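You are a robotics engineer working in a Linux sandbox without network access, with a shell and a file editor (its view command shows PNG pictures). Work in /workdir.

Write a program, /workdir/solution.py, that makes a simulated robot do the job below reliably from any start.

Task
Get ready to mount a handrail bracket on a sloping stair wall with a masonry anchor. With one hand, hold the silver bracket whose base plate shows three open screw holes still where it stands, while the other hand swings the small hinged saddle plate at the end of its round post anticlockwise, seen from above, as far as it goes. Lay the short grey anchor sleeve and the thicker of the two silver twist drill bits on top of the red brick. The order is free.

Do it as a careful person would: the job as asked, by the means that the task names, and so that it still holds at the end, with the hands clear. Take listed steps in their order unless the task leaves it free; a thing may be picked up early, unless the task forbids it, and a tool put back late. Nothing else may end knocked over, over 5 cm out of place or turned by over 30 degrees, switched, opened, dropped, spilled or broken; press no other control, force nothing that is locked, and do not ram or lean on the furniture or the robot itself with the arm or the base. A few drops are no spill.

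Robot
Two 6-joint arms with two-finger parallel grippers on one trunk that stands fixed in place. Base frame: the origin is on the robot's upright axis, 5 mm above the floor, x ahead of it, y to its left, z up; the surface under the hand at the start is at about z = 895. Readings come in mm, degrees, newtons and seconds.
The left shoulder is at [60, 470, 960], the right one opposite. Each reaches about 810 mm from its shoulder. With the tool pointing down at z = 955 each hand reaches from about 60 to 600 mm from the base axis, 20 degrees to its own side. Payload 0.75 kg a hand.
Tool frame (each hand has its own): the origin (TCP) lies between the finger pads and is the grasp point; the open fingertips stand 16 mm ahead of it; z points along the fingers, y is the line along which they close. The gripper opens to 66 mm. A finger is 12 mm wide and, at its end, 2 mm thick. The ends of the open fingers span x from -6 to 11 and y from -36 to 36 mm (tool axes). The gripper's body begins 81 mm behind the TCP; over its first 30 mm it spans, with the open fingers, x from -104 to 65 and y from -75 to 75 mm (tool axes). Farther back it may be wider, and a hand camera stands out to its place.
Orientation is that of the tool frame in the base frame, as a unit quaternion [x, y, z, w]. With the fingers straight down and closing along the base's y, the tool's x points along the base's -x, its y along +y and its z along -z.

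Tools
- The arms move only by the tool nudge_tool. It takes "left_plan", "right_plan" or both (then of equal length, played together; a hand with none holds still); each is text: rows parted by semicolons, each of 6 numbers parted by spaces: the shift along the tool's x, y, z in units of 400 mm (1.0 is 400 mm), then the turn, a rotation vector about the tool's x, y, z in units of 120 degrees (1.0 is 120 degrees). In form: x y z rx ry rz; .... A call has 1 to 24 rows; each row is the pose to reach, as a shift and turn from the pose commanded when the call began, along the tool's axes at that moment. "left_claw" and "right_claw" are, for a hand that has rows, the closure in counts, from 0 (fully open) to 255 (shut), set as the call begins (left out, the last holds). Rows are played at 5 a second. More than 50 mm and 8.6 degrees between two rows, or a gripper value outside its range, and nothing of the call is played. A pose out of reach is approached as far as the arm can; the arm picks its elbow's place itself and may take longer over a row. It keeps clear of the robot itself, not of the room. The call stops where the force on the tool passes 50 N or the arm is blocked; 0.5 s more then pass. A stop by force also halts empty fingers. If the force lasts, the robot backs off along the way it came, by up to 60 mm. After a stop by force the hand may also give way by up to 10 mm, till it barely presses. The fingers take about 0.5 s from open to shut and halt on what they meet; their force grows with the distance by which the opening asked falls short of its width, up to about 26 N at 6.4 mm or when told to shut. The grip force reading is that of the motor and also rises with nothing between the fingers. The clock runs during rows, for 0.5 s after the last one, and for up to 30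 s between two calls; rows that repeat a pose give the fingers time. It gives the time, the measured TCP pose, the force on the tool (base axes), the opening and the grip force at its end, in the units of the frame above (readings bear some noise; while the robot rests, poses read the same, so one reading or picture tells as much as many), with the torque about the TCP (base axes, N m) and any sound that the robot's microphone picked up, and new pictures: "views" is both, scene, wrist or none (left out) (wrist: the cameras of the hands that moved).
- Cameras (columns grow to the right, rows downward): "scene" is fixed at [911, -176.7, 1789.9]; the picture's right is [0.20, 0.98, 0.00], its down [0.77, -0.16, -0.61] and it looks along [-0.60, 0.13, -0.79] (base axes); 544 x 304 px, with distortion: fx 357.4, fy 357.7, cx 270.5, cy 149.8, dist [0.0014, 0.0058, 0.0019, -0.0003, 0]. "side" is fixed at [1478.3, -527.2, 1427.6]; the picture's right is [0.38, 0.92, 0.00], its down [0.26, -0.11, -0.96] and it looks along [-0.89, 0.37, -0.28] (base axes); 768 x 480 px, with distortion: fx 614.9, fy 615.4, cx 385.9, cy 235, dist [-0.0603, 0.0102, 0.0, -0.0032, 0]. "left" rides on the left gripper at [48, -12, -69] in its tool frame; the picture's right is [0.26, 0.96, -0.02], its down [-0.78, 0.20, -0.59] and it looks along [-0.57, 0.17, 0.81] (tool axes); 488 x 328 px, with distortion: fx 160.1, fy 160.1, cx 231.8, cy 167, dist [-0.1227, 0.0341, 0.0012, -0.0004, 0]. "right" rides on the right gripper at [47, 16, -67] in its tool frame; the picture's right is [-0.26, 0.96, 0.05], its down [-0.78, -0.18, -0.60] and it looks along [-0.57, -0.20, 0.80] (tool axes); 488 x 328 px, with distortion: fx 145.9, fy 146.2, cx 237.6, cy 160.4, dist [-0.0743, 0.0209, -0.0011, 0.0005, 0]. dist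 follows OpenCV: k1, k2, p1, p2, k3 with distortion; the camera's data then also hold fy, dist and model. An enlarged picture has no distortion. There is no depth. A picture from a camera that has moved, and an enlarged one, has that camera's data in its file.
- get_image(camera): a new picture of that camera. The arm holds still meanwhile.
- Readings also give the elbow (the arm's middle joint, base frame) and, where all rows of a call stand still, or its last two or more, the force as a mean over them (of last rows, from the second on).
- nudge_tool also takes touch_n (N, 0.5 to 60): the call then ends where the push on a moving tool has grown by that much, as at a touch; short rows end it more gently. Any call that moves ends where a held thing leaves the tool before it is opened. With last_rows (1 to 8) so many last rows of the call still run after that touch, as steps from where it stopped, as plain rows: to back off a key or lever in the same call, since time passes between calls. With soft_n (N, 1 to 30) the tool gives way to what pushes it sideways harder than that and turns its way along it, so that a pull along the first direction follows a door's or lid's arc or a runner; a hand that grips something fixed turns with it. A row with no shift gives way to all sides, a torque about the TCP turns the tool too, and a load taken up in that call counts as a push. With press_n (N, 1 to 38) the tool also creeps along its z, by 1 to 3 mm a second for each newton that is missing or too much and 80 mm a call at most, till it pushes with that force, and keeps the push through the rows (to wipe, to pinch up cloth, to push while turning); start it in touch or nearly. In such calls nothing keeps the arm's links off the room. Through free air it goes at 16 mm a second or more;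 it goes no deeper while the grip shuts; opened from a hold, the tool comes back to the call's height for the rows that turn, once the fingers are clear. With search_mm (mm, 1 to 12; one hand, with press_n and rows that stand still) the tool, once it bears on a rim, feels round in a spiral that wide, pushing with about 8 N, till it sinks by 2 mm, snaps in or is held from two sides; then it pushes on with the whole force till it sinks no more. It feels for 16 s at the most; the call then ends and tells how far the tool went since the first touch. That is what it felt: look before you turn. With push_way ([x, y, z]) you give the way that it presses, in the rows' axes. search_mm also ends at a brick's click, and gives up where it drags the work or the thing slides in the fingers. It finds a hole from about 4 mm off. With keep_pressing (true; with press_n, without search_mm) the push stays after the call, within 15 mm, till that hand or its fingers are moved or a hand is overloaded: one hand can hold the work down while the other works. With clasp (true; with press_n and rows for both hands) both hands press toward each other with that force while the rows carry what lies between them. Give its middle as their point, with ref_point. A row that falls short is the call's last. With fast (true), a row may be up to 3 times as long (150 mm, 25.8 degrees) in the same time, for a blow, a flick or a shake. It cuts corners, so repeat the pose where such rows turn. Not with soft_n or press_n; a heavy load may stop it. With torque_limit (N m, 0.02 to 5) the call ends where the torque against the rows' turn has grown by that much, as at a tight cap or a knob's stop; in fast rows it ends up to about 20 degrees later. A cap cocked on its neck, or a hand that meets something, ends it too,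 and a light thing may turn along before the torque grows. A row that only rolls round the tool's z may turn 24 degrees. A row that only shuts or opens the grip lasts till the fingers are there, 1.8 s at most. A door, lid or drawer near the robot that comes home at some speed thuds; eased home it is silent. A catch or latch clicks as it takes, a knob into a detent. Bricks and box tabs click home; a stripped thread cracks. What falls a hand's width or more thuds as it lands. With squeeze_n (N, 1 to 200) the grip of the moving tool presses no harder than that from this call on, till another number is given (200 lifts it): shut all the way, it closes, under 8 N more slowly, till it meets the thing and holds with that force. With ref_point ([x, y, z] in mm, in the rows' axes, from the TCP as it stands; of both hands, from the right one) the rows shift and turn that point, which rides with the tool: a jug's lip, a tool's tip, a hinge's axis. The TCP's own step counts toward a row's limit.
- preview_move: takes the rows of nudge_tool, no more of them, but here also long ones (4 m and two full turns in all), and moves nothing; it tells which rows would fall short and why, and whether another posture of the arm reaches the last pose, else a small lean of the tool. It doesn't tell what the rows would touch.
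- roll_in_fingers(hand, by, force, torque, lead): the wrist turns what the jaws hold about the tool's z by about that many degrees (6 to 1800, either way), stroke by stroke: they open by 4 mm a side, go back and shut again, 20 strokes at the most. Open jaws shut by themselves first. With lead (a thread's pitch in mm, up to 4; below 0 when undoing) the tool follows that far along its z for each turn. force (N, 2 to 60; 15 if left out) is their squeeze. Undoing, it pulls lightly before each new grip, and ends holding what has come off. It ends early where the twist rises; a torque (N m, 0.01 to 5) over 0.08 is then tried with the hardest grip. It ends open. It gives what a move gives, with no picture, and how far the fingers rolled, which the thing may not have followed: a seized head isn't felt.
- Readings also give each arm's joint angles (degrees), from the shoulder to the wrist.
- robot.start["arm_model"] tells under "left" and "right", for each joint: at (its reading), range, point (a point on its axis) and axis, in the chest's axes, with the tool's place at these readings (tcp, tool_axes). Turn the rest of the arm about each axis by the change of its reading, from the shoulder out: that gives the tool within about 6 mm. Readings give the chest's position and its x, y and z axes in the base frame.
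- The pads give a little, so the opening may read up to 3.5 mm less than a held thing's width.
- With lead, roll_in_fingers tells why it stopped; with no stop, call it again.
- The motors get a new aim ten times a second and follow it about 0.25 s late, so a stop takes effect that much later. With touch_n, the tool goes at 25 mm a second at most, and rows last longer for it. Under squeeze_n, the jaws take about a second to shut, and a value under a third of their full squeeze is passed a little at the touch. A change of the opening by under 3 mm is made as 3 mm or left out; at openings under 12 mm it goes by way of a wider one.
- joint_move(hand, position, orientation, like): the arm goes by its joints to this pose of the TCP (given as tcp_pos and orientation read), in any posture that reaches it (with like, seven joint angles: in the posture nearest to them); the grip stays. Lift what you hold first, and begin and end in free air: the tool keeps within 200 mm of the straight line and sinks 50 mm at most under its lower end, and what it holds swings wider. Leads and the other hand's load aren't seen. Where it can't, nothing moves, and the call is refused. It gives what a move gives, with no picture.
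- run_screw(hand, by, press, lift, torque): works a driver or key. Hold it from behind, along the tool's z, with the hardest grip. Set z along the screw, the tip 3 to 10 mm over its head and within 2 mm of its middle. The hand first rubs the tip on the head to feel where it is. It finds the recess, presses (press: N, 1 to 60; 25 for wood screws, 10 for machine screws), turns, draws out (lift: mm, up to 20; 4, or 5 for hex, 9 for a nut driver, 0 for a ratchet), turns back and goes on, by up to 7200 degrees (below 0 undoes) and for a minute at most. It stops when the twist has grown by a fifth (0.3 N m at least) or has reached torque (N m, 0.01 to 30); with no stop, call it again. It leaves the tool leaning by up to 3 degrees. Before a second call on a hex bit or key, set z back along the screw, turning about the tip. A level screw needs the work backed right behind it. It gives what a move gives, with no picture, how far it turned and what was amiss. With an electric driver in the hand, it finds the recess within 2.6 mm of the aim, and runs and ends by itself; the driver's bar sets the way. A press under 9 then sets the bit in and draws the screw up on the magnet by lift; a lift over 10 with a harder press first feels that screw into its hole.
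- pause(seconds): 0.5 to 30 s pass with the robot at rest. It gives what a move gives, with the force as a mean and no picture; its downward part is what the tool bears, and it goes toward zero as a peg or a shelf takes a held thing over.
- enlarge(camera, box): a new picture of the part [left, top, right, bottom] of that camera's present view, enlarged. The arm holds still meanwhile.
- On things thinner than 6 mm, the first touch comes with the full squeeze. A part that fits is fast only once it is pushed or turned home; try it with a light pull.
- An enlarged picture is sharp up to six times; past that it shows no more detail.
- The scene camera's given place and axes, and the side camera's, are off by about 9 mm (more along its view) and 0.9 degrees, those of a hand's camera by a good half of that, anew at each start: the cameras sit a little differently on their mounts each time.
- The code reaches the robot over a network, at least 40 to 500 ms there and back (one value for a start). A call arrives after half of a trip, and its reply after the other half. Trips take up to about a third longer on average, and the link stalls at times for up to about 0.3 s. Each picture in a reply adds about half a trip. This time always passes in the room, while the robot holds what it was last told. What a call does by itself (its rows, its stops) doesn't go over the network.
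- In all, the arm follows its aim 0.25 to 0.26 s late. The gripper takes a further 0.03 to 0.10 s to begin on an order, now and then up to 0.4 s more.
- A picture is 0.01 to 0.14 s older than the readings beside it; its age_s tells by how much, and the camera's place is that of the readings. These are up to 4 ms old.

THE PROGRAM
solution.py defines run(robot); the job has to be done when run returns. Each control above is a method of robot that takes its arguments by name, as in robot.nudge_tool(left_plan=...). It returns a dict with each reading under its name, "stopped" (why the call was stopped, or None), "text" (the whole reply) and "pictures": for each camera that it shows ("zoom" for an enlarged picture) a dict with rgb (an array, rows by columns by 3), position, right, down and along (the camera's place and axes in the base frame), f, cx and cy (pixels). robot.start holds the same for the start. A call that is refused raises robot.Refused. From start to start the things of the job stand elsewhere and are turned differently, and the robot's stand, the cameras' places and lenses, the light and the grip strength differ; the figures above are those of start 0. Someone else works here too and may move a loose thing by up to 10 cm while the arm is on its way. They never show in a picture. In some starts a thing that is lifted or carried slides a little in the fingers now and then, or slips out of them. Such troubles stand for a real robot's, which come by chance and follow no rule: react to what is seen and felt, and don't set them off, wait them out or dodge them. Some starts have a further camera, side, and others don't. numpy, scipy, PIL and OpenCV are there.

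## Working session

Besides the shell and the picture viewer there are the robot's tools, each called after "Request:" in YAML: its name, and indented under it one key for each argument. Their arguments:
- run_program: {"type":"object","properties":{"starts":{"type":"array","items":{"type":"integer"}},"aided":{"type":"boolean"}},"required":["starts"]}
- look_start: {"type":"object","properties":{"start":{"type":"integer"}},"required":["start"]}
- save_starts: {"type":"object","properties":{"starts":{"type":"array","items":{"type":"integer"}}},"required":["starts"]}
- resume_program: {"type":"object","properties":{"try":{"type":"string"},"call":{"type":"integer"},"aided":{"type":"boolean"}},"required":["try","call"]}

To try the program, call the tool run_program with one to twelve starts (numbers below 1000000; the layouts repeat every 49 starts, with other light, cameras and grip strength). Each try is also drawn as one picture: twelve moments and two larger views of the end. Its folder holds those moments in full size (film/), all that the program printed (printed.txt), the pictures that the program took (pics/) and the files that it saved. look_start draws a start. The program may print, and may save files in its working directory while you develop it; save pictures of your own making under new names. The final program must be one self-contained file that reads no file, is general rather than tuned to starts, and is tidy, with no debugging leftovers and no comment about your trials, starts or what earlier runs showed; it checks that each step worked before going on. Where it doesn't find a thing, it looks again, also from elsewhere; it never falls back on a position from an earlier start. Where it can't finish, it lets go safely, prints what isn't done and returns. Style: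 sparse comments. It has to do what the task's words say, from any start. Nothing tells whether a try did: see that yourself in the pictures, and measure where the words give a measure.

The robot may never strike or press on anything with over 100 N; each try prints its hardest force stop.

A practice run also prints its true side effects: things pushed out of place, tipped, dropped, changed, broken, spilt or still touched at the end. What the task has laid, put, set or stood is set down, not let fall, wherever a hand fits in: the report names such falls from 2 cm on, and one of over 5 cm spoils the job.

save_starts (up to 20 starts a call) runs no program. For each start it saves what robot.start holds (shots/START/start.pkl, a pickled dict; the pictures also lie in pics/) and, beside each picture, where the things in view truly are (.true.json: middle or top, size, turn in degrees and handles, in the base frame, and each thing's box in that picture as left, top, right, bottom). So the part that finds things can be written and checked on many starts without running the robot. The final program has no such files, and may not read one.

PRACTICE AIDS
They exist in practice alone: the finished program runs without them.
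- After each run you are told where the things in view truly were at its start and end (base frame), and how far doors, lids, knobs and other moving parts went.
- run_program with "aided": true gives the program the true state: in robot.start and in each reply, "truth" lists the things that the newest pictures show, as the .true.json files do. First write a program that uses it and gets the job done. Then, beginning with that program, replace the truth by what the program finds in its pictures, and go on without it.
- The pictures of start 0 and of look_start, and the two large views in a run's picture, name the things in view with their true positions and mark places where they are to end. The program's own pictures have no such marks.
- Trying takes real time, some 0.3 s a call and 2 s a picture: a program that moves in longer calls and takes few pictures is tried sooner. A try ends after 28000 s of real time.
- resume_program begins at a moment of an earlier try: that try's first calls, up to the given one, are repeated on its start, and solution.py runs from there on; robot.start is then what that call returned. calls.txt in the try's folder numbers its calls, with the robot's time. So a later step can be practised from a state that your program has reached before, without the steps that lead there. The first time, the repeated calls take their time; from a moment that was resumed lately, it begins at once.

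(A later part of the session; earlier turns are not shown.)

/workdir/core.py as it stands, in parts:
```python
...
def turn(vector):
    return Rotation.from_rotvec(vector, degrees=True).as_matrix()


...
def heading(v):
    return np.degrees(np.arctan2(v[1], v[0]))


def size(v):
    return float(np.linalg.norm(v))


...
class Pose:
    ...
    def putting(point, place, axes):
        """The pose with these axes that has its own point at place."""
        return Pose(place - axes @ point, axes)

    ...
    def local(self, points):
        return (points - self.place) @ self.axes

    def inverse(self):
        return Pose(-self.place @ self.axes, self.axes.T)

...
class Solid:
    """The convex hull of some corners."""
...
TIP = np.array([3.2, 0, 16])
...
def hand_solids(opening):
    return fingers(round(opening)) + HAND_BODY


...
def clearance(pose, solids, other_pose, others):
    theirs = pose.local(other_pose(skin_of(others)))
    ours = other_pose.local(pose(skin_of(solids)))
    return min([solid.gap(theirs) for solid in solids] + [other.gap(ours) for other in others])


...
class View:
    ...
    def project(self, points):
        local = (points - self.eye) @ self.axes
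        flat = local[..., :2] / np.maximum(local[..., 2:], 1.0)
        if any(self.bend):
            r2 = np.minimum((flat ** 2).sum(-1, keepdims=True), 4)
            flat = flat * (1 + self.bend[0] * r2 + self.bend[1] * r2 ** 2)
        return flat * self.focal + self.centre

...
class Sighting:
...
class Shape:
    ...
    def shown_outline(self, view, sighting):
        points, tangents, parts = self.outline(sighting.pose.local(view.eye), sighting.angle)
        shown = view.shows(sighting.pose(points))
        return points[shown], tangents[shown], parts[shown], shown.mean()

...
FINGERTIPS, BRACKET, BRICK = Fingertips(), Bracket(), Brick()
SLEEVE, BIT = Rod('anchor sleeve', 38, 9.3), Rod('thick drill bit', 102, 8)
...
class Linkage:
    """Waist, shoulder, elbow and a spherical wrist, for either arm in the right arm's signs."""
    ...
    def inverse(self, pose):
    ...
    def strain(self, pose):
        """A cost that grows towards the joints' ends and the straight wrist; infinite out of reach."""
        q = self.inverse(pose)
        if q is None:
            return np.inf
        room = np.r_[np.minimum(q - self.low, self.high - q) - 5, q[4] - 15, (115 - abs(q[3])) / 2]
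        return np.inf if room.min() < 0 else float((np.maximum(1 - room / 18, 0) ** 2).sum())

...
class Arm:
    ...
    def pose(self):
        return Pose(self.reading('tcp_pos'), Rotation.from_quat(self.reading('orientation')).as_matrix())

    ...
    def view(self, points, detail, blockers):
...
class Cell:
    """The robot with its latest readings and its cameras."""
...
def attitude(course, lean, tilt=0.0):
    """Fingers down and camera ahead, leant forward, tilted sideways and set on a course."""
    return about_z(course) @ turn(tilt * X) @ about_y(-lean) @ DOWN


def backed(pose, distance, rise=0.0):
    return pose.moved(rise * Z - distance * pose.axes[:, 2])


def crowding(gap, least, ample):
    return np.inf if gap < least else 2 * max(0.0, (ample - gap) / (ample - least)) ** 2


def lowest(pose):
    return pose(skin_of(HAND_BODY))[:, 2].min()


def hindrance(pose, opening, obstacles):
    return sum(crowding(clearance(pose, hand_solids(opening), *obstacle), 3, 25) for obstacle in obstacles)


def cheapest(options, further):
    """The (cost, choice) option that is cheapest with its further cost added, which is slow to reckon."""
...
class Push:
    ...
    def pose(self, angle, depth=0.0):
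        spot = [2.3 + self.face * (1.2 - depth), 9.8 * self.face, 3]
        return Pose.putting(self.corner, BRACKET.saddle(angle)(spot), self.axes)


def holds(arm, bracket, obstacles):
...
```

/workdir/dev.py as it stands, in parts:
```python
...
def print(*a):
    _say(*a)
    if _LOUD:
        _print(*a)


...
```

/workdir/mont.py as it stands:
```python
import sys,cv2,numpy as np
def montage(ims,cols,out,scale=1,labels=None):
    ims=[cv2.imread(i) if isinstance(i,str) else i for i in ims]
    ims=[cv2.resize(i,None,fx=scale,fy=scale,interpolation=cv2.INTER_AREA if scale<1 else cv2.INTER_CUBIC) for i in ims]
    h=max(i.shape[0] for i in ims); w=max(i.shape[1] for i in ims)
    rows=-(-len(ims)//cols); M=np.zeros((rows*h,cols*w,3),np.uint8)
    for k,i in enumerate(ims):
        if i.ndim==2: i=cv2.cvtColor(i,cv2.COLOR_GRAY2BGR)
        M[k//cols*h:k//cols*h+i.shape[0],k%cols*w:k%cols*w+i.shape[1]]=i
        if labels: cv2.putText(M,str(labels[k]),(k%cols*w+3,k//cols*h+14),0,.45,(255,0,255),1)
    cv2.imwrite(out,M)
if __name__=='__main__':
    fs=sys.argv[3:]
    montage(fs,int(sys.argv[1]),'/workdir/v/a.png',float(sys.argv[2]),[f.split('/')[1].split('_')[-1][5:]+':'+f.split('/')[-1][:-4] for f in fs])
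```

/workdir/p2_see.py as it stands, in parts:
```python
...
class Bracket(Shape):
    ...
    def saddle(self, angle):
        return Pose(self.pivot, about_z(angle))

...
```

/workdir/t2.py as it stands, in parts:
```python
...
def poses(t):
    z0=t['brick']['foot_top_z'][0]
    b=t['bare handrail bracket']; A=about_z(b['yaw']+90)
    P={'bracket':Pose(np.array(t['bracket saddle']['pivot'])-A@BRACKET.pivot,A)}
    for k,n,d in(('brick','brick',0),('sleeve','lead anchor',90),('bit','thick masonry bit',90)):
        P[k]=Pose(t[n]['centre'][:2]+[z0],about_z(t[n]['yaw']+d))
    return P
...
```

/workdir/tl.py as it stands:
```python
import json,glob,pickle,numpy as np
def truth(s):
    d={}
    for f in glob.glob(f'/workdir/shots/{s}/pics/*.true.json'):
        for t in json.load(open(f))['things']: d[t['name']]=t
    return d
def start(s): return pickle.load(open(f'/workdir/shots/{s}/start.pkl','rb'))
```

View /workdir/runs/007_start0/film.png

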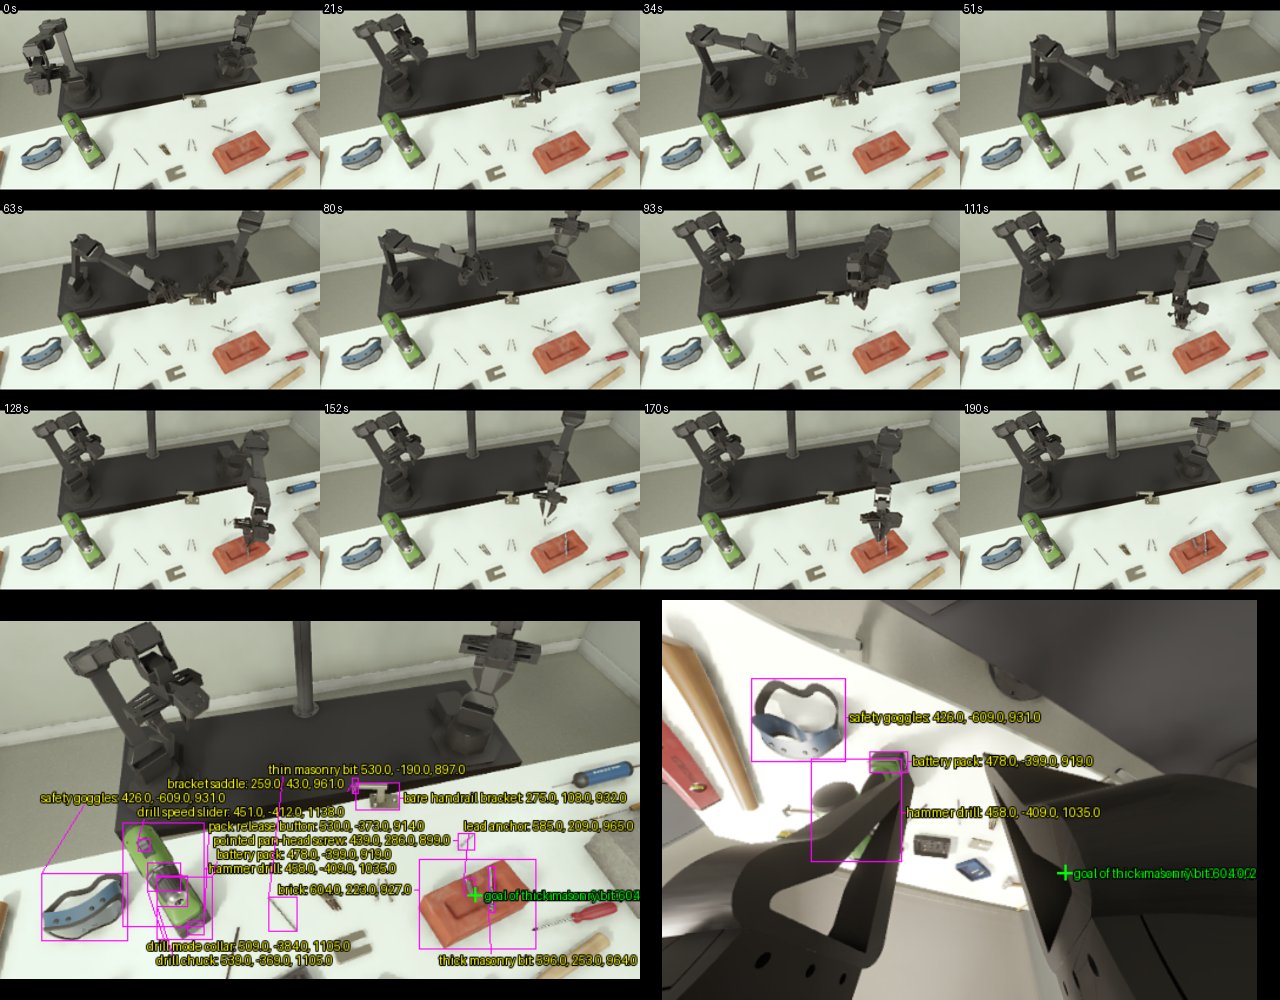

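```bash
cd /workdir && cat > lg.py <<'EOF'
import pickle,sys,glob
from core import *
from mont import montage
SH={s.name:s for s in(BRACKET,BRICK,SLEEVE,BIT)}
_S={}
def solid(c):
    k=c.tobytes()
    if k not in _S: _S[k]=Solid(c)
    return _S[k]
def load(run): return pickle.load(open(glob.glob(f'/workdir/runs/{run}/log.pkl')[0],'rb'))
def view_of(k):
    p,shift,bl=k
    return View(dict(p,rgb=cv2.imdecode(p['rgb'],1)),shift,[(Pose(a,b),[solid(c) for c in cs],m) for a,b,cs,m in bl])
def sg(p): return p and Sighting(Pose(p[0],p[1]),p[2],p[3])
def draw(view,shape,s,im=None,col=(0,255,0)):
    if im is None: im=np.ascontiguousarray(view.rgb[...,::-1]).astype(np.uint8)
    pts=shape.shown_outline(view,s)[0]
    for u in view.project(s.pose(pts)): cv2.circle(im,tuple(int(round(v)) for v in u),1,col,-1)
    return im
def finds(L): return [e for e in L if e[0]=='find']
if __name__=='__main__':
    L=load(sys.argv[1]); want=[int(a) for a in sys.argv[4:]]; ims=[];lab=[]
    for e in finds(L):
        if e[1] in want or not want:
            ims.append(draw(view_of(e[3]),SH[e[2]],sg(e[7]))); lab.append('%d %.2f'%(e[1],e[7][3]))
    montage(ims,int(sys.argv[2]),'v/a.png',float(sys.argv[3]),lab)
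EOF
python3 lg.py 007_start0 3 1 26 36 43 48 52 54 56 58 70
```

```text
(no output)
```

View /workdir/v/a.png

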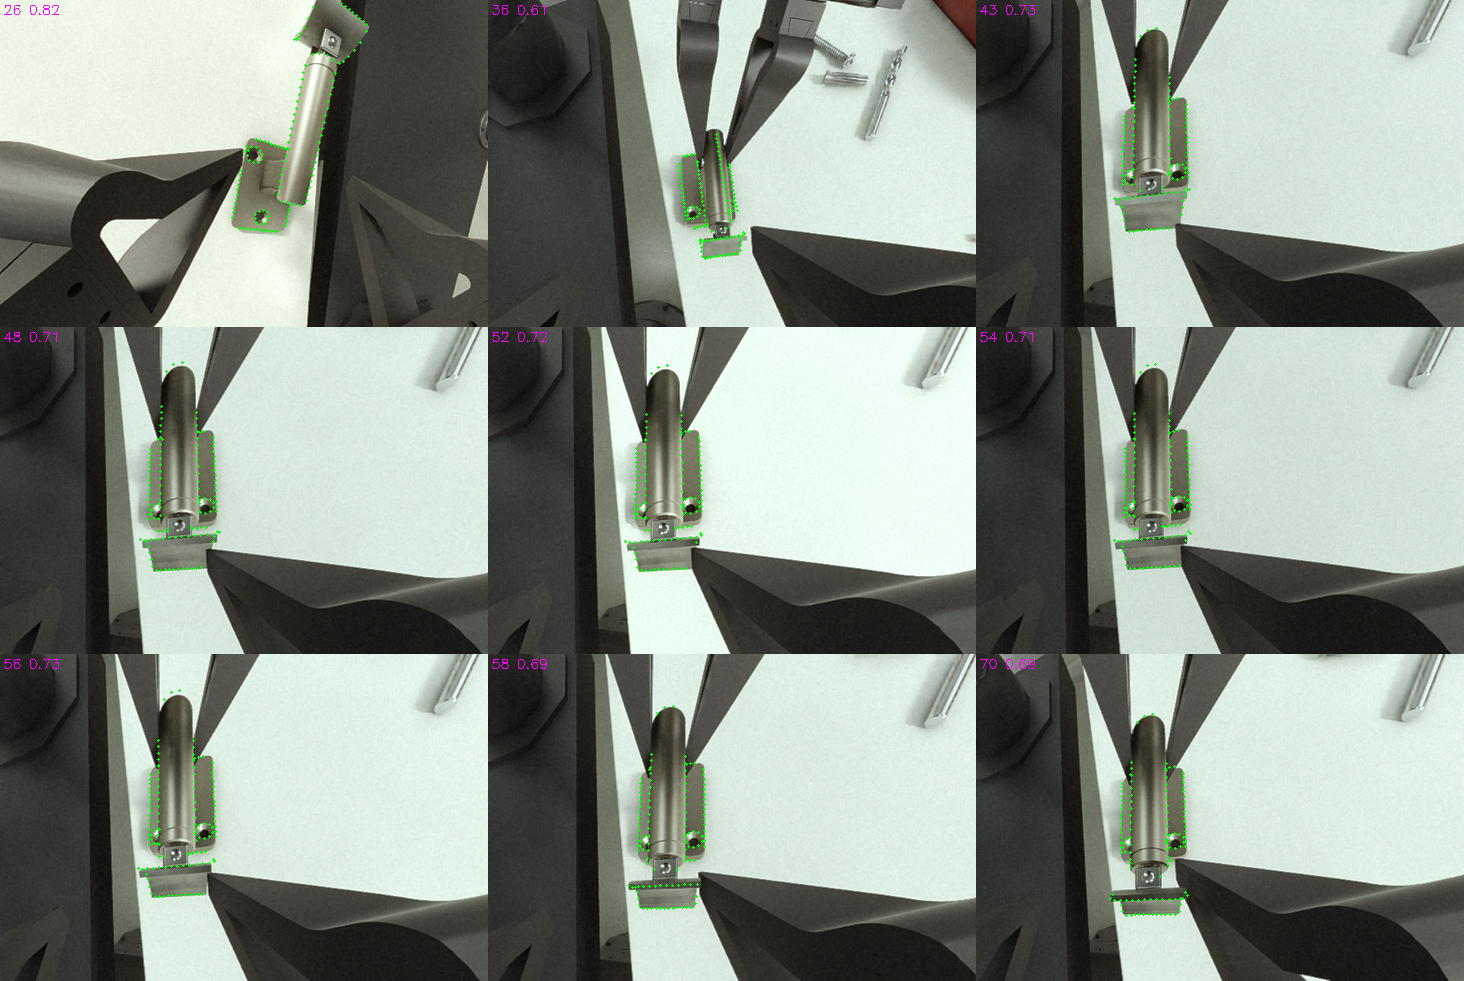

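```bash
cd /workdir && cat > jt.py <<'EOF'
from lg import *
from tl import start
def series(L,s,side):
    st=start(s%49) ; K=Linkage(st,side)
    out=[]; cmd=None; last=None
    for e in L:
        if e[0]=='start': st=e[1]
        if cmd is None: cmd=Pose(st[side+'_tcp_pos'],Rotation.from_quat(st[side+'_orientation']).as_matrix())
        if e[0]!='call' or e[2]!='nudge_tool': continue
        r=e[4]; m=Pose(r[side+'_tcp_pos'],Rotation.from_quat(r[side+'_orientation']).as_matrix())
        if side+'_plan' in e[3]:
            rows=e[3][side+'_plan'].split(';'); v=np.array(rows[-1].split(),float)
            cmd=cmd@Pose(v[:3]*400,turn(v[3:]*120))
            out.append((e[1],len(rows),K.inverse(cmd),np.array(r[side+'_joint angles'])[K.used]*K.signs,cmd,m,r))
        if r['stopped']: cmd=m
    return out
if __name__=='__main__':
    np.set_printoptions(precision=1,suppress=True,linewidth=200,floatmode='fixed',sign=' ')
    L=load(sys.argv[1]); S=series(L,int(sys.argv[1].split('start')[1]),sys.argv[2])
    for a,b in zip(S,S[1:]):
        if int(sys.argv[3])<=b[0]<=int(sys.argv[4]):
            print(b[0],b[1],'da',b[2]-a[2],'dq',b[3]-a[3],'lag',b[2]-b[3],'tip',b[5](TIP)-a[5](TIP))
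    print(b[3])
EOF
python3 jt.py 007_start0 right 36 58;  python3 jt.py 007_start0 left 90 121
```

```text
37 6 da [ -4.4   6.8   1.6  14.8   4.1 -20.4] dq [ -4.1   6.7   1.6  15.0   3.4 -20.5] lag [-0.2  0.4  0.2  0.9  0.4 -0.3] tip [  6.9  -0.2 -54.6]
39 4 da [ 1.0  4.3 -3.0  1.7 -0.6  4.3] dq [ 0.7  4.7 -2.5  1.3 -0.1  4.3] lag [ 0.1 -0.0 -0.4  1.3 -0.2 -0.3] tip [  0.2  15.0 -25.0]
40 1 da [-0.4 -0.0 -0.7  0.3  1.2 -0.4] dq [-0.2  0.0 -0.5  0.6  1.1 -0.3] lag [-0.1 -0.0 -0.6  1.0 -0.0 -0.4] tip [-1.1  0.6  3.9]
41 1 da [-0.0 -0.0 -0.2 -0.3 -0.0  0.2] dq [-0.2  0.1 -0.4  0.0  0.2  0.0] lag [ 0.0 -0.1 -0.4  0.7 -0.2 -0.2] tip [ 1.9  0.5  2.1]
42 1 da [ 0.4  0.0  0.0 -0.2 -0.0  0.1] dq [ 0.1  0.0  0.0 -0.2 -0.3  0.1] lag [ 0.3 -0.1 -0.4  0.7  0.0 -0.2] tip [-0.2  0.5 -0.3]
44 1 da [ 0.4  0.2 -0.2  0.0 -1.3  0.3] dq [ 0.4  0.0  0.0  0.1 -0.9  0.0] lag [ 0.3  0.0 -0.6  0.6 -0.3  0.1] tip [-0.3  2.5  0.6]
45 1 da [ 0.1  0.2 -0.3 -0.2 -0.1  0.3] dq [ 0.2  0.0  0.0 -0.3 -0.4  0.5] lag [ 0.2  0.2 -0.9  0.7 -0.1 -0.1] tip [ 0.3  0.9 -0.4]
47 1 da [ 0.1  0.5 -0.8 -0.0  0.5  0.5] dq [ 0.1  0.6 -0.8 -0.1 -0.1  0.3] lag [ 0.1  0.1 -0.8  0.8  0.5  0.1] tip [ 0.9  3.5  0.2]
49 1 da [-0.0  0.3 -0.8 -0.6  0.7  0.7] dq [ 0.1  0.4 -1.0 -0.9  0.9  1.2] lag [ 0.0  0.0 -0.6  1.2  0.3 -0.4] tip [-0.3  1.3 -0.4]
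50 1 da [-0.3 -0.0 -0.4 -0.2  0.4  0.3] dq [-0.2  0.1 -0.4 -0.3  0.6  0.5] lag [-0.1 -0.1 -0.6  1.2  0.1 -0.6] tip [ 1.0 -0.2  1.2]
51 1 da [ 0.0 -0.0 -0.2 -0.2  0.2  0.1] dq [ 0.0  0.0 -0.1 -0.1  0.0  0.2] lag [-0.1 -0.1 -0.6  1.2  0.3 -0.8] tip [ 0.1 -0.0 -0.0]
53 1 da [ 0.5  0.1 -0.2 -0.1 -0.6  0.1] dq [ 0.0  0.4 -0.3 -0.3  0.1  0.3] lag [ 0.4 -0.4 -0.6  1.4 -0.4 -1.0] tip [ 0.8  0.8 -1.7]
55 1 da [ 0.2  0.0 -0.3 -0.0 -0.1  0.2] dq [ 0.0  0.1 -0.3 -0.2  0.0  0.4] lag [ 0.6 -0.4 -0.6  1.6 -0.6 -1.2] tip [ 0.9  0.6  0.7]
57 1 da [ 0.2  0.1 -0.4 -0.0  0.0 -0.2] dq [ 0.3  0.0 -0.4  0.2 -0.5 -0.6] lag [ 0.5 -0.3 -0.6  1.3 -0.0 -0.9] tip [-0.1  3.4  3.9]
[ 35.9 -16.7  76.8   0.8 118.9  -0.3]
90 4 da [ 0.3  6.0 -1.6  0.8 -1.5 -5.9] dq [ 0.4  3.7 -0.5  0.6 -1.7 -6.1] lag [ 0.3  0.5 -0.2  0.3 -0.5 -0.2] tip [  7.3  -0.1 -28.3]
91 1 da [ 0.2  0.6 -0.4  0.1  0.0  0.3] dq [ 0.2  0.4 -0.2  0.1 -0.2  0.0] lag [ 0.2  0.7 -0.4  0.4 -0.3  0.2] tip [ 2.4  0.5 -2.2]
93 3 da [ 0.7 -2.4  2.6 -0.7 -2.7  4.9] dq [ 0.6 -0.5  1.4 -0.6 -2.6  5.1] lag [ 0.4 -1.3  0.7  0.2 -0.4 -0.1] tip [ 2.9  0.7 -3.6]
94 1 da [ 0.1 -0.2  0.3  0.0  0.4 -0.4] dq [ 0.1 -0.3  0.4  0.0 -0.1  0.0] lag [ 0.3 -1.2  0.7  0.3  0.2 -0.4] tip [-0.9  1.2  0.4]
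95 1 da [ 0.0  0.0  0.5 -0.0 -0.8 -0.2] dq [ 0.0 -0.1  0.2  0.0  0.0 -0.2] lag [ 0.4 -1.1  1.0  0.3 -0.6 -0.5] tip [-0.4  0.6 -0.2]
96 1 da [-0.0  0.0  0.5  0.0 -0.7 -0.1] dq [ 0.1 -0.2  0.3 -0.2 -0.7 -0.3] lag [ 0.3 -0.9  1.2  0.5 -0.6 -0.3] tip [ 0.8 -0.4 -0.3]
97 1 da [-0.0  0.0  0.5  0.0 -0.7 -0.1] dq [ 0.0 -0.1  0.6  0.3 -1.0 -0.2] lag [ 0.3 -0.8  1.0  0.2 -0.3 -0.2] tip [ 0.7  0.1 -1.7]
98 1 da [-0.0  0.0  0.5  0.0 -0.4  0.3] dq [ 0.0 -0.4  0.6  0.0 -0.5  0.0] lag [ 0.2 -0.4  0.9  0.2 -0.2  0.2] tip [-0.4  0.5  0.0]
99 1 da [ 0.0  0.0  0.5  0.0 -0.7 -0.3] dq [ 0.0 -0.1  0.3  0.1 -0.4  0.0] lag [ 0.2 -0.3  1.1  0.1 -0.4 -0.1] tip [ 0.0 -0.2 -0.1]
100 1 da [ 0.0  0.0  0.5  0.0 -0.7 -0.1] dq [ 0.1  0.0  0.5 -0.2 -0.5  0.2] lag [ 0.1 -0.3  1.1  0.3 -0.6 -0.4] tip [-0.7  0.9 -2.8]
101 1 da [-0.4  0.0  0.5  0.3 -0.6 -0.1] dq [-0.1 -0.2  0.4  0.5 -0.4 -0.1] lag [-0.1 -0.1  1.2  0.1 -0.8 -0.5] tip [ 0.2  0.1 -0.1]
102 1 da [ 0.0  0.0  0.5  0.0 -0.7 -0.1] dq [-0.1 -0.4  0.7  0.2 -0.8 -0.3] lag [-0.0  0.3  1.0 -0.1 -0.7 -0.3] tip [ 0.0  0.1  0.0]
103 1 da [ 0.0  0.0  0.5  0.0 -0.7 -0.1] dq [ 0.0 -0.3  0.4  0.1 -0.6  0.0] lag [-0.0  0.6  1.1 -0.1 -0.8 -0.4] tip [ 0.3 -0.1  0.0]
104 2 da [ 0.0  0.0  0.0  0.0  0.0  0.0] dq [ 0.0 -0.2  0.6 -0.2  0.2  0.0] lag [-0.0  0.8  0.5  0.1 -1.0 -0.4] tip [-3.1  1.5 -0.6]
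105 5 da [ 0.2 -1.8 -3.5 -0.5  4.9  1.6] dq [ 0.0  0.1 -2.7 -0.6  3.7  1.2] lag [ 0.2 -1.1 -0.3  0.1  0.2  0.0] tip [-0.8 -0.7 11.5]
106 6 da [  0.9  -1.7 -17.6  -0.5  20.1   5.8] dq [  0.9  -2.5 -17.5  -0.6  20.1   5.7] lag [ 0.2 -0.3 -0.4  0.2  0.2  0.1] tip [   2.3    6.7  111.6]
107 20 da [ 15.4  10.3 -16.0 -17.5 -16.9  98.7] dq [ 15.5  10.2 -16.9 -17.5 -15.5  98.6] lag [ 0.1 -0.2  0.5  0.2 -1.2  0.2] tip [ 134.3   17.9    4.4]
108 2 da [-0.5  0.2  0.5  0.2 -1.0  0.3] dq [-0.1  0.1  0.2  0.0 -1.6  0.2] lag [-0.3 -0.1  0.8  0.5 -0.7  0.2] tip [ 4.3 -2.5 -0.6]
110 6 da [ 1.0  1.8  7.1 -2.0 -4.0  3.1] dq [ 0.6  1.5  7.4 -1.7 -4.4  3.0] lag [ 0.2  0.2  0.5  0.2 -0.2  0.3] tip [ -6.4   2.4 -57.4]
111 1 da [ 0.5  0.1 -0.5 -0.1  0.6 -0.3] dq [ 0.4  0.1  0.0 -0.3  0.2  0.3] lag [ 0.3  0.2  0.0  0.4  0.1 -0.3] tip [ 0.8  3.9 -0.8]
112 1 da [ 0.0  0.2  0.6  0.3 -0.4 -0.3] dq [ 0.2  0.0  0.5  0.1  0.1 -0.1] lag [ 0.1  0.4  0.1  0.6 -0.4 -0.6] tip [-1.1  1.7 -2.8]
113 1 da [-0.3  0.1  0.3  0.2 -0.6 -0.2] dq [ 0.0  0.0  0.0  0.0 -0.3 -0.2] lag [-0.3  0.5  0.4  0.8 -0.6 -0.6] tip [ 0.6 -0.1 -0.7]
114 1 da [-0.0  0.1  0.3 -0.0 -0.3  0.0] dq [ 0.0  0.1  0.2  0.1 -0.4  0.0] lag [-0.3  0.5  0.5  0.7 -0.5 -0.5] tip [ 0.9  0.2 -1.3]
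115 1 da [-0.0  0.1  0.2  0.0 -0.2  0.3] dq [-0.1  0.0  0.3  0.1 -0.7 -0.1] lag [-0.2  0.6  0.4  0.6 -0.1 -0.1] tip [ 1.6 -0.3 -1.3]
116 1 da [-0.0  0.1  0.2 -0.3  0.4  0.1] dq [-0.1  0.0  0.1  0.3  0.0 -0.2] lag [-0.1  0.8  0.5  0.0  0.3  0.1] tip [-0.2  0.2 -0.0]
117 1 da [-0.0  0.1  0.3 -0.0 -0.6  0.0] dq [ 0.1  0.0  0.0 -0.4  0.0  0.5] lag [-0.2  0.9  0.8  0.4 -0.3 -0.3] tip [-0.2 -0.7  0.0]
118 1 da [-0.0  0.1  0.3 -0.0 -0.3  0.0] dq [ 0.0 -0.1  0.1  0.0 -0.4  0.0] lag [-0.2  1.1  0.9  0.4 -0.2 -0.3] tip [ 0.8 -0.4 -0.3]
120 2 da [ 0.0  0.0  0.0  0.0  0.0  0.0] dq [ 0.0  0.0  0.0  0.0  0.0 -0.1] lag [-0.2  1.1  0.9  0.4 -0.2 -0.2] tip [ 0.3  0.4 -0.1]
121 2 da [ 0.0  0.0  0.0  0.0  0.0  0.0] dq [ 0.1  0.0  0.0  0.0  0.0 -0.2] lag [-0.3  1.1  0.9  0.4 -0.2 -0.0] tip [-0.0  0.1  0.2]
[-34.6 -16.8  77.0  -0.0 118.3   0.9]
```

```bash
cd /workdir && python3 - <<'EOF'
from lg import *
np.set_printoptions(precision=1,suppress=True,linewidth=200,floatmode='fixed',sign=' ')
L=load('007_start0')
for e in L:
    if e[0]=='call' and e[2]=='nudge_tool': r=e[4]
    if e[0]=='call' and e[2]=='nudge_tool' and 41<=e[1]<=73:
        print(e[1],'L',np.array(r['left_tcp_pos']),np.array(r['left_wrist_force']),'R',np.array(r['right_wrist_force']),r['right_wrist_torque'],r['right_gripper_width'])
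    if e[0]=='find' and 41<=e[1]<=73:
        m=Pose(r['right_tcp_pos'],Rotation.from_quat(r['right_orientation']).as_matrix()); s=sg(e[7]); F=s.pose@BRACKET.saddle(0)
        print('      tip',F.local(m([8.2,33.5,16])),F.local(m([-1.8,33.5,16])))
EOF
```

```text
41 L [ 308.9  149.9  971.7] [-1.0  1.1  4.2] R [ -8.5 -12.3  -1.2] [-0.03, 0.22, 0.18] 66.0
42 L [ 308.9  149.9  971.7] [-1.5  1.9  4.4] R [-6.3 -9.5 -0.1] [0.12, -0.03, -0.25] 66.0
      tip [ 14.9   9.9   2.2] [21.5 11.1 -5.2]
44 L [ 308.9  149.9  971.7] [-1.1  1.8  3.9] R [ -7.2 -11.9   0.7] [-0.15, 0.16, 0.31] 66.0
45 L [ 308.9  149.9  971.7] [-1.7  2.1  3.8] R [ -9.8 -15.1  -0.9] [-0.05, 0.3, 0.23] 66.0
      tip [ 11.7   9.8   2.8] [18.3 11.0 -4.6]
47 L [ 308.9  149.9  971.7] [-0.8  1.8  3.9] R [ -9.9 -15.6  -2.2] [0.18, -0.13, -0.24] 66.0
      tip [  8.2  10.1   1.6] [14.7 11.3 -5.9]
49 L [ 308.9  149.9  971.7] [-1.7  2.9  4.1] R [-11.3 -17.6  -2.1] [0.18, -0.1, -0.32] 66.0
50 L [ 309.0  149.9  971.7] [-1.1  1.6  5.0] R [-11.6 -17.8  -3.0] [0.22, -0.12, -0.37] 65.9
51 L [ 309.0  149.9  971.7] [-1.0  2.4  5.1] R [-11.6 -16.3  -3.7] [0.14, -0.1, -0.33] 66.0
      tip [  7.0  10.9   1.8] [13.6 12.1 -5.6]
53 L [ 309.1  150.0  971.7] [-1.8  2.9  5.5] R [ -9.9 -18.5  -1.7] [-0.14, 0.04, -0.15] 66.0
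      tip [ 6.0 11.6 -0.3] [12.6 12.7 -7.7]
55 L [ 309.4  150.4  971.6] [-0.7  3.9  5.4] R [-11.7 -24.9  -3.4] [0.01, 0.07, -0.35] 66.0
      tip [  5.8  12.5   0.5] [12.5 13.6 -6.9]
57 L [ 309.1  150.2  971.8] [-0.8  2.8  4.8] R [ -9.1 -16.0  -1.3] [-0.06, 0.04, -0.04] 66.0
      tip [  1.8  13.1   7.8] [  8.5  14.6   0.5]
59 L [ 309.1  150.2  971.8] [-1.6  4.1  5.0] R [ 7.9  3.6  5.6] [-0.27, 0.07, 0.25] 66.0
      tip [-1.8 12.7 10.9] [  4.9  14.0   3.6]
61 L [ 309.0  150.2  971.8] [-2.0  3.1  5.3] R [ 5.8  0.4  7.4] [-0.23, 0.03, 0.23] 66.0
      tip [-4.7 12.6 10.5] [  1.9  13.8   3.1]
63 L [ 309.0  150.1  971.8] [-1.1  3.2  5.6] R [ 6.7  0.1  7.5] [-0.16, -0.02, 0.26] 66.0
      tip [-6.3 12.1  8.2] [  0.2  13.3   0.7]
65 L [ 308.8  150.1  972.0] [-2.1  2.5  4.8] R [ -6.1 -15.5   1.3] [0.1, -0.41, -0.29] 66.0
      tip [-8.1 11.7  2.4] [-1.5 13.0 -5.0]
67 L [ 308.8  150.1  972.0] [-2.0  2.9  4.5] R [ 5.4 -4.6  5.1] [-0.15, 0.1, 0.13] 66.0
      tip [-9.9 11.2  1.0] [-3.2 12.4 -6.4]
69 L [ 308.8  150.1  972.0] [-2.4  2.8  3.5] R [ -0.6 -11.4   2.7] [-0.23, 0.07, 0.23] 66.0
      tip [-11.0  11.3   0.8] [-4.4 12.4 -6.6]
71 L [ 301.2  141.6  973.5] [-4.8 -7.8  1.5] R [14.3 29.5 -5.6] [0.01, 0.12, 0.5] 66.0
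      tip [-10.8   8.9  -3.8] [ -4.9  10.7 -11.7]
73 L [ 296.1  130.0  980.3] [-1.8  1.5  0.9] R [ 4.1  5.9  0.9] [-0.22, 0.21, 0.32] 66.0
```

```bash
cd /workdir && cat > t3.py <<'EOF'
from t2 import *
GRIP=np.array([3,0,9.])
def tw(arm,bracket,obst):
    for facing,lean,tilt,skew in product((1,-1),range(-20,71,10),(-24,-12,0,12,24),(-15,0,15)):
        g=Pose.putting(GRIP,[4,0,4],attitude(90+90*facing+skew,facing*lean,tilt))
        ps=[BRACKET.saddle(a)@g for a in(0,24,48)]
        qs=[arm.linkage.inverse(bracket@p) for p in ps]
        cost=3*max(arm.linkage.strain(p) for p in [bracket@p for p in ps]+[backed(bracket@ps[0],50,30),backed(bracket@ps[2],40)])
        if cost<np.inf and abs(qs[0]-qs[2]).max()<100:
            cost+=(facing<0)*.5+(tilt/20)**2+(skew/15)**2+((lean-35)/60)**2+crowding(lowest(ps[0]),15,50)
            yield cost+max(hindrance(bracket@p,40,obst) for p in ps),(ps,(facing,lean,tilt,skew))
for s in range(39):
    st=start(s); cell=Cell(types.SimpleNamespace(start=st)); P=poses(truth(s)); t0=time.time()
    ob=[(P['brick'],BRICK.solids)]; B=P['bracket']
    def between(ch): return crowding(min(clearance(ch[1],hand_solids(16),p,hand_solids(40)) for p in ch[3][0]),15,45)
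    options=[(a+b,(h,hold,p,push)) for h,p in (cell.arms,cell.arms[::-1]) for (a,hold),(b,push) in product(holds(h,B,ob),tw(p,B,ob))]
    c,ch=cheapest(options,between)
    out='%2d d%3.0f r%3.0f '%(s,heading(B.axes[:,0])%360,size((B(BRACKET.pivot)-cell.arms[1].linkage.shoulder)[:2]))
    if ch:
        h,hold,p,(ps,par)=ch; z=hold.axes[:,2]
        out+='c%.1f %s cam%+d lean%2.0f tilt%3.0f| %s gap%3.0f'%(c,h.side[0],np.sign(hold.axes[0,0]),np.degrees(np.arcsin(z[0])),heading([-z[2],z[1]]),par,min(clearance(hold,hand_solids(16),p,hand_solids(40)) for p in ps))
    print(out,'%.0fs'%(time.time()-t0))
EOF
python3 t3.py
```

```text
 0 d262 r594 c1.3 l cam+1 lean30 tilt 15| (-1, 40, 12, 0) gap 34 0s
 1 d306 r576 c4.7 l cam+1 lean30 tilt-45| (1, 20, -24, -15) gap 18 1s
 2 d250 r564 c1.1 l cam+1 lean45 tilt  0| (-1, 40, 0, 0) gap 31 0s
 3 d301 r629  0s
 4 d285 r586 c2.3 l cam+1 lean45 tilt  0| (1, 30, -24, 0) gap 31 0s
 5 d231 r497 c1.3 l cam+1 lean45 tilt  0| (-1, 30, 0, 0) gap 28 0s
 6 d260 r403 c0.9 l cam+1 lean45 tilt  0| (1, 50, 0, 0) gap 33 0s
 7 d238 r583 c1.1 l cam+1 lean45 tilt  0| (-1, 40, 0, 0) gap 31 0s
 8 d273 r516 c0.8 l cam+1 lean45 tilt  0| (1, 50, 0, 0) gap 33 0s
 9 d210 r650 c4.5 l cam+1 lean15 tilt 15| (-1, 50, 0, -15) gap 26 0s
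10 d274 r526 c1.0 l cam+1 lean45 tilt  0| (1, 40, -12, 0) gap 32 0s
11 d333 r727  0s
12 d267 r604 c1.9 l cam+1 lean45 tilt  0| (1, 40, -12, -15) gap 33 0s
13 d265 r611 c1.9 l cam+1 lean45 tilt  0| (1, 40, -12, -15) gap 33 0s
14 d276 r608 c2.2 l cam+1 lean45 tilt  0| (1, 30, -24, 0) gap 31 0s
15 d281 r556 c1.9 l cam+1 lean45 tilt  0| (1, 40, -12, -15) gap 33 0s
16 d206 r456 c6.6 l cam+1 lean45 tilt 60| (-1, 30, 0, -15) gap 17 1s
17 d275 r602 c3.3 l cam+1 lean45 tilt  0| (1, 40, -24, -15) gap 35 0s
18 d227 r491 c1.5 l cam+1 lean45 tilt 15| (-1, 30, 0, 0) gap 29 0s
19 d209 r590 c1.2 l cam+1 lean30 tilt 15| (-1, 40, 12, 0) gap 34 0s
20 d243 r610 c1.1 l cam+1 lean45 tilt  0| (-1, 40, 0, 0) gap 31 0s
21 d228 r552 c1.2 l cam+1 lean45 tilt  0| (-1, 40, 0, 0) gap 31 0s
22 d276 r608 c1.9 l cam+1 lean45 tilt  0| (1, 40, -12, -15) gap 33 0s
23 d202 r613 c1.5 l cam+1 lean45 tilt 15| (-1, 40, 0, 0) gap 31 0s
24 d333 r616  1s
25 d267 r506 c0.8 l cam+1 lean45 tilt  0| (1, 50, 0, 0) gap 33 0s
26 d273 r587 c1.9 l cam+1 lean45 tilt  0| (1, 40, -12, -15) gap 33 0s
27 d236 r495 c1.5 l cam+1 lean45 tilt 15| (-1, 30, 0, 0) gap 29 0s
28 d282 r578 c2.0 l cam+1 lean45 tilt  0| (1, 40, -12, -15) gap 33 0s
29 d295 r593 c3.5 l cam+1 lean45 tilt-15| (1, 30, -24, -15) gap 30 0s
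30 d230 r641 c1.1 l cam+1 lean45 tilt  0| (-1, 40, 0, 0) gap 31 0s
31 d260 r608 c1.1 l cam+1 lean45 tilt  0| (1, 40, -12, 0) gap 32 0s
32 d222 r414 c4.8 l cam+1 lean45 tilt 45| (-1, 30, 0, -15) gap 15 2s
33 d322 r660  0s
34 d318 r677  0s
35 d326 r684  0s
36 d311 r724  0s
37 d243 r662 c1.8 l cam+1 lean30 tilt 15| (-1, 40, 12, 0) gap 34 0s
38 d324 r403  0s
```

```bash
cd /workdir && python3 - <<'EOF'
from lg import *
np.set_printoptions(precision=1,suppress=True,linewidth=200,floatmode='fixed',sign=' ')
L=load('007_start0'); last=None
for e in L:
    if e[0]=='call':
        for t in e[4].get('truth') or []:
            if t['name']=='brick' and t['centre']!=last: print(e[1],e[2],t['centre']); last=t['centre']
ims=[];lab=[]
for e in finds(L):
    if e[1] in(92,109,124,136,147): ims.append(draw(view_of(e[3]),SH[e[2]],sg(e[7]))); lab.append(e[1])
for n in(119,122,156,159):
    f=glob.glob('runs/007_start0/pics/%03d_zoom.png'%n)
    if f: ims.append(f[0]); lab.append(n)
montage(ims,3,'v/a.png',1,lab)
EOF
ls runs/007_start0/pics | tail -22 | tr '\n' ' '
```

```text
1 enlarge [610.0, 236.0, 927.0]
120 nudge_tool [610.0, 234.0, 927.0]
121 nudge_tool [608.0, 228.0, 927.0]
123 nudge_tool [605.0, 230.0, 927.0]
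153 nudge_tool [606.0, 229.0, 927.0]
154 nudge_tool [607.0, 229.0, 927.0]
155 nudge_tool [608.0, 229.0, 927.0]
157 nudge_tool [608.0, 227.0, 927.0]
158 nudge_tool [607.0, 222.0, 927.0]
160 nudge_tool [604.0, 223.0, 927.0]
128_zoom.json 128_zoom.png 139_zoom.json 139_zoom.png 142_zoom.json 142_zoom.png 145_zoom.json 145_zoom.png 152_zoom.json 152_zoom.png 156_zoom.json 156_zoom.png 159_zoom.json 159_zoom.png 172_zoom.json 172_zoom.png 181_zoom.json 181_zoom.png 185_zoom.json 185_zoom.png 187_zoom.json 187_zoom.png 
```

View /workdir/v/a.png

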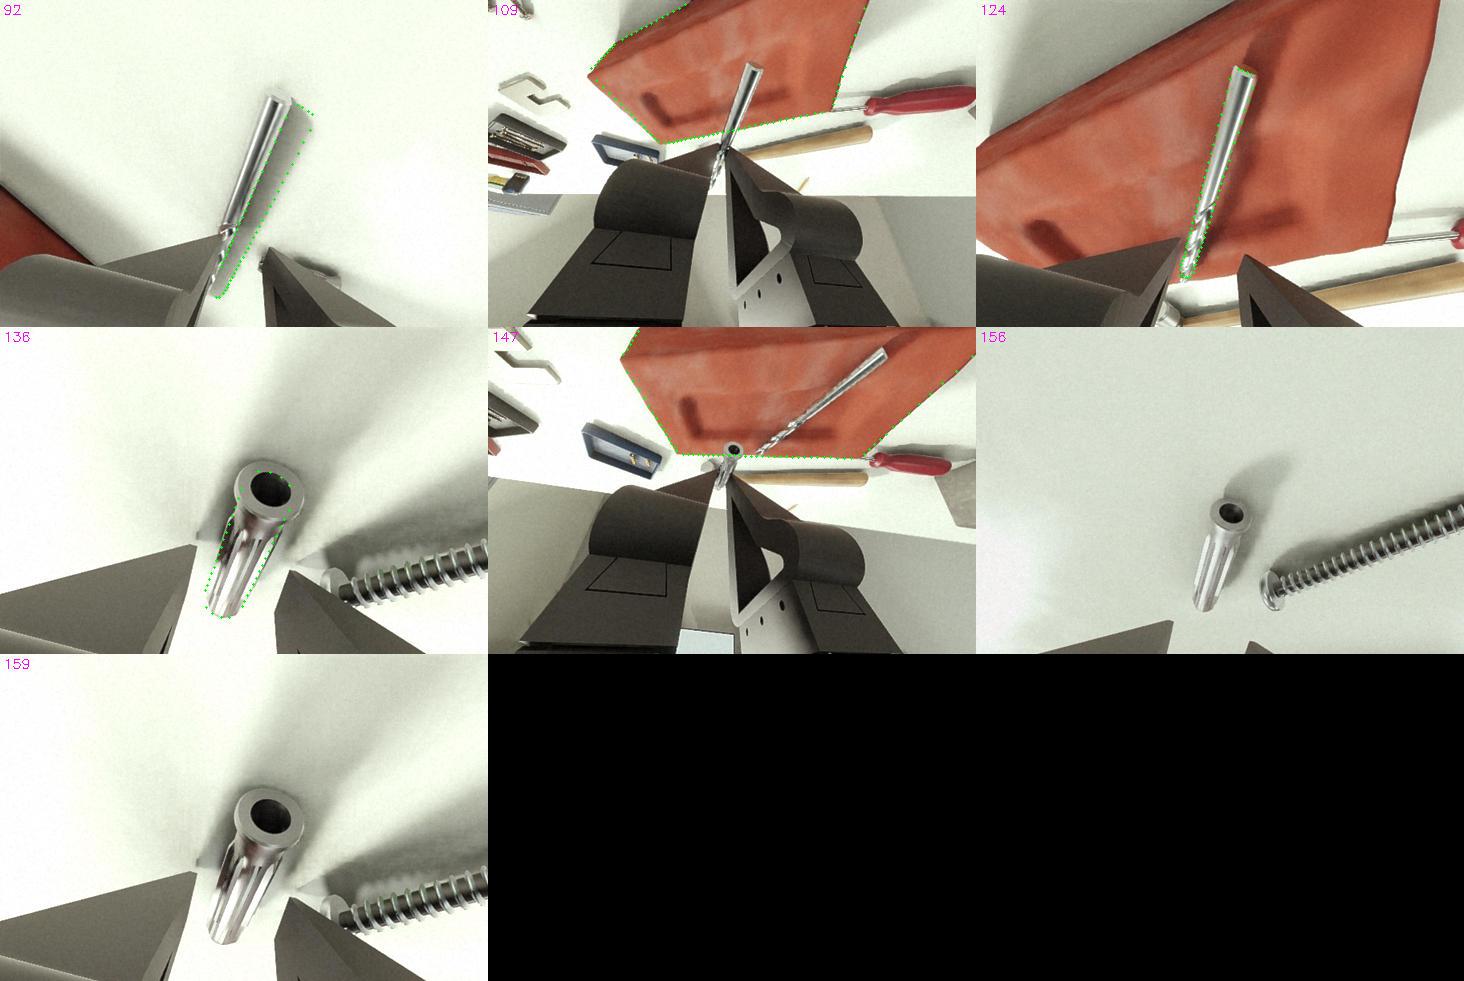

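```bash
cd /workdir && python3 mont.py 2 1.2 runs/007_start0/pics/{139,142,181,185}_zoom.png
```

```text
(no output)
```

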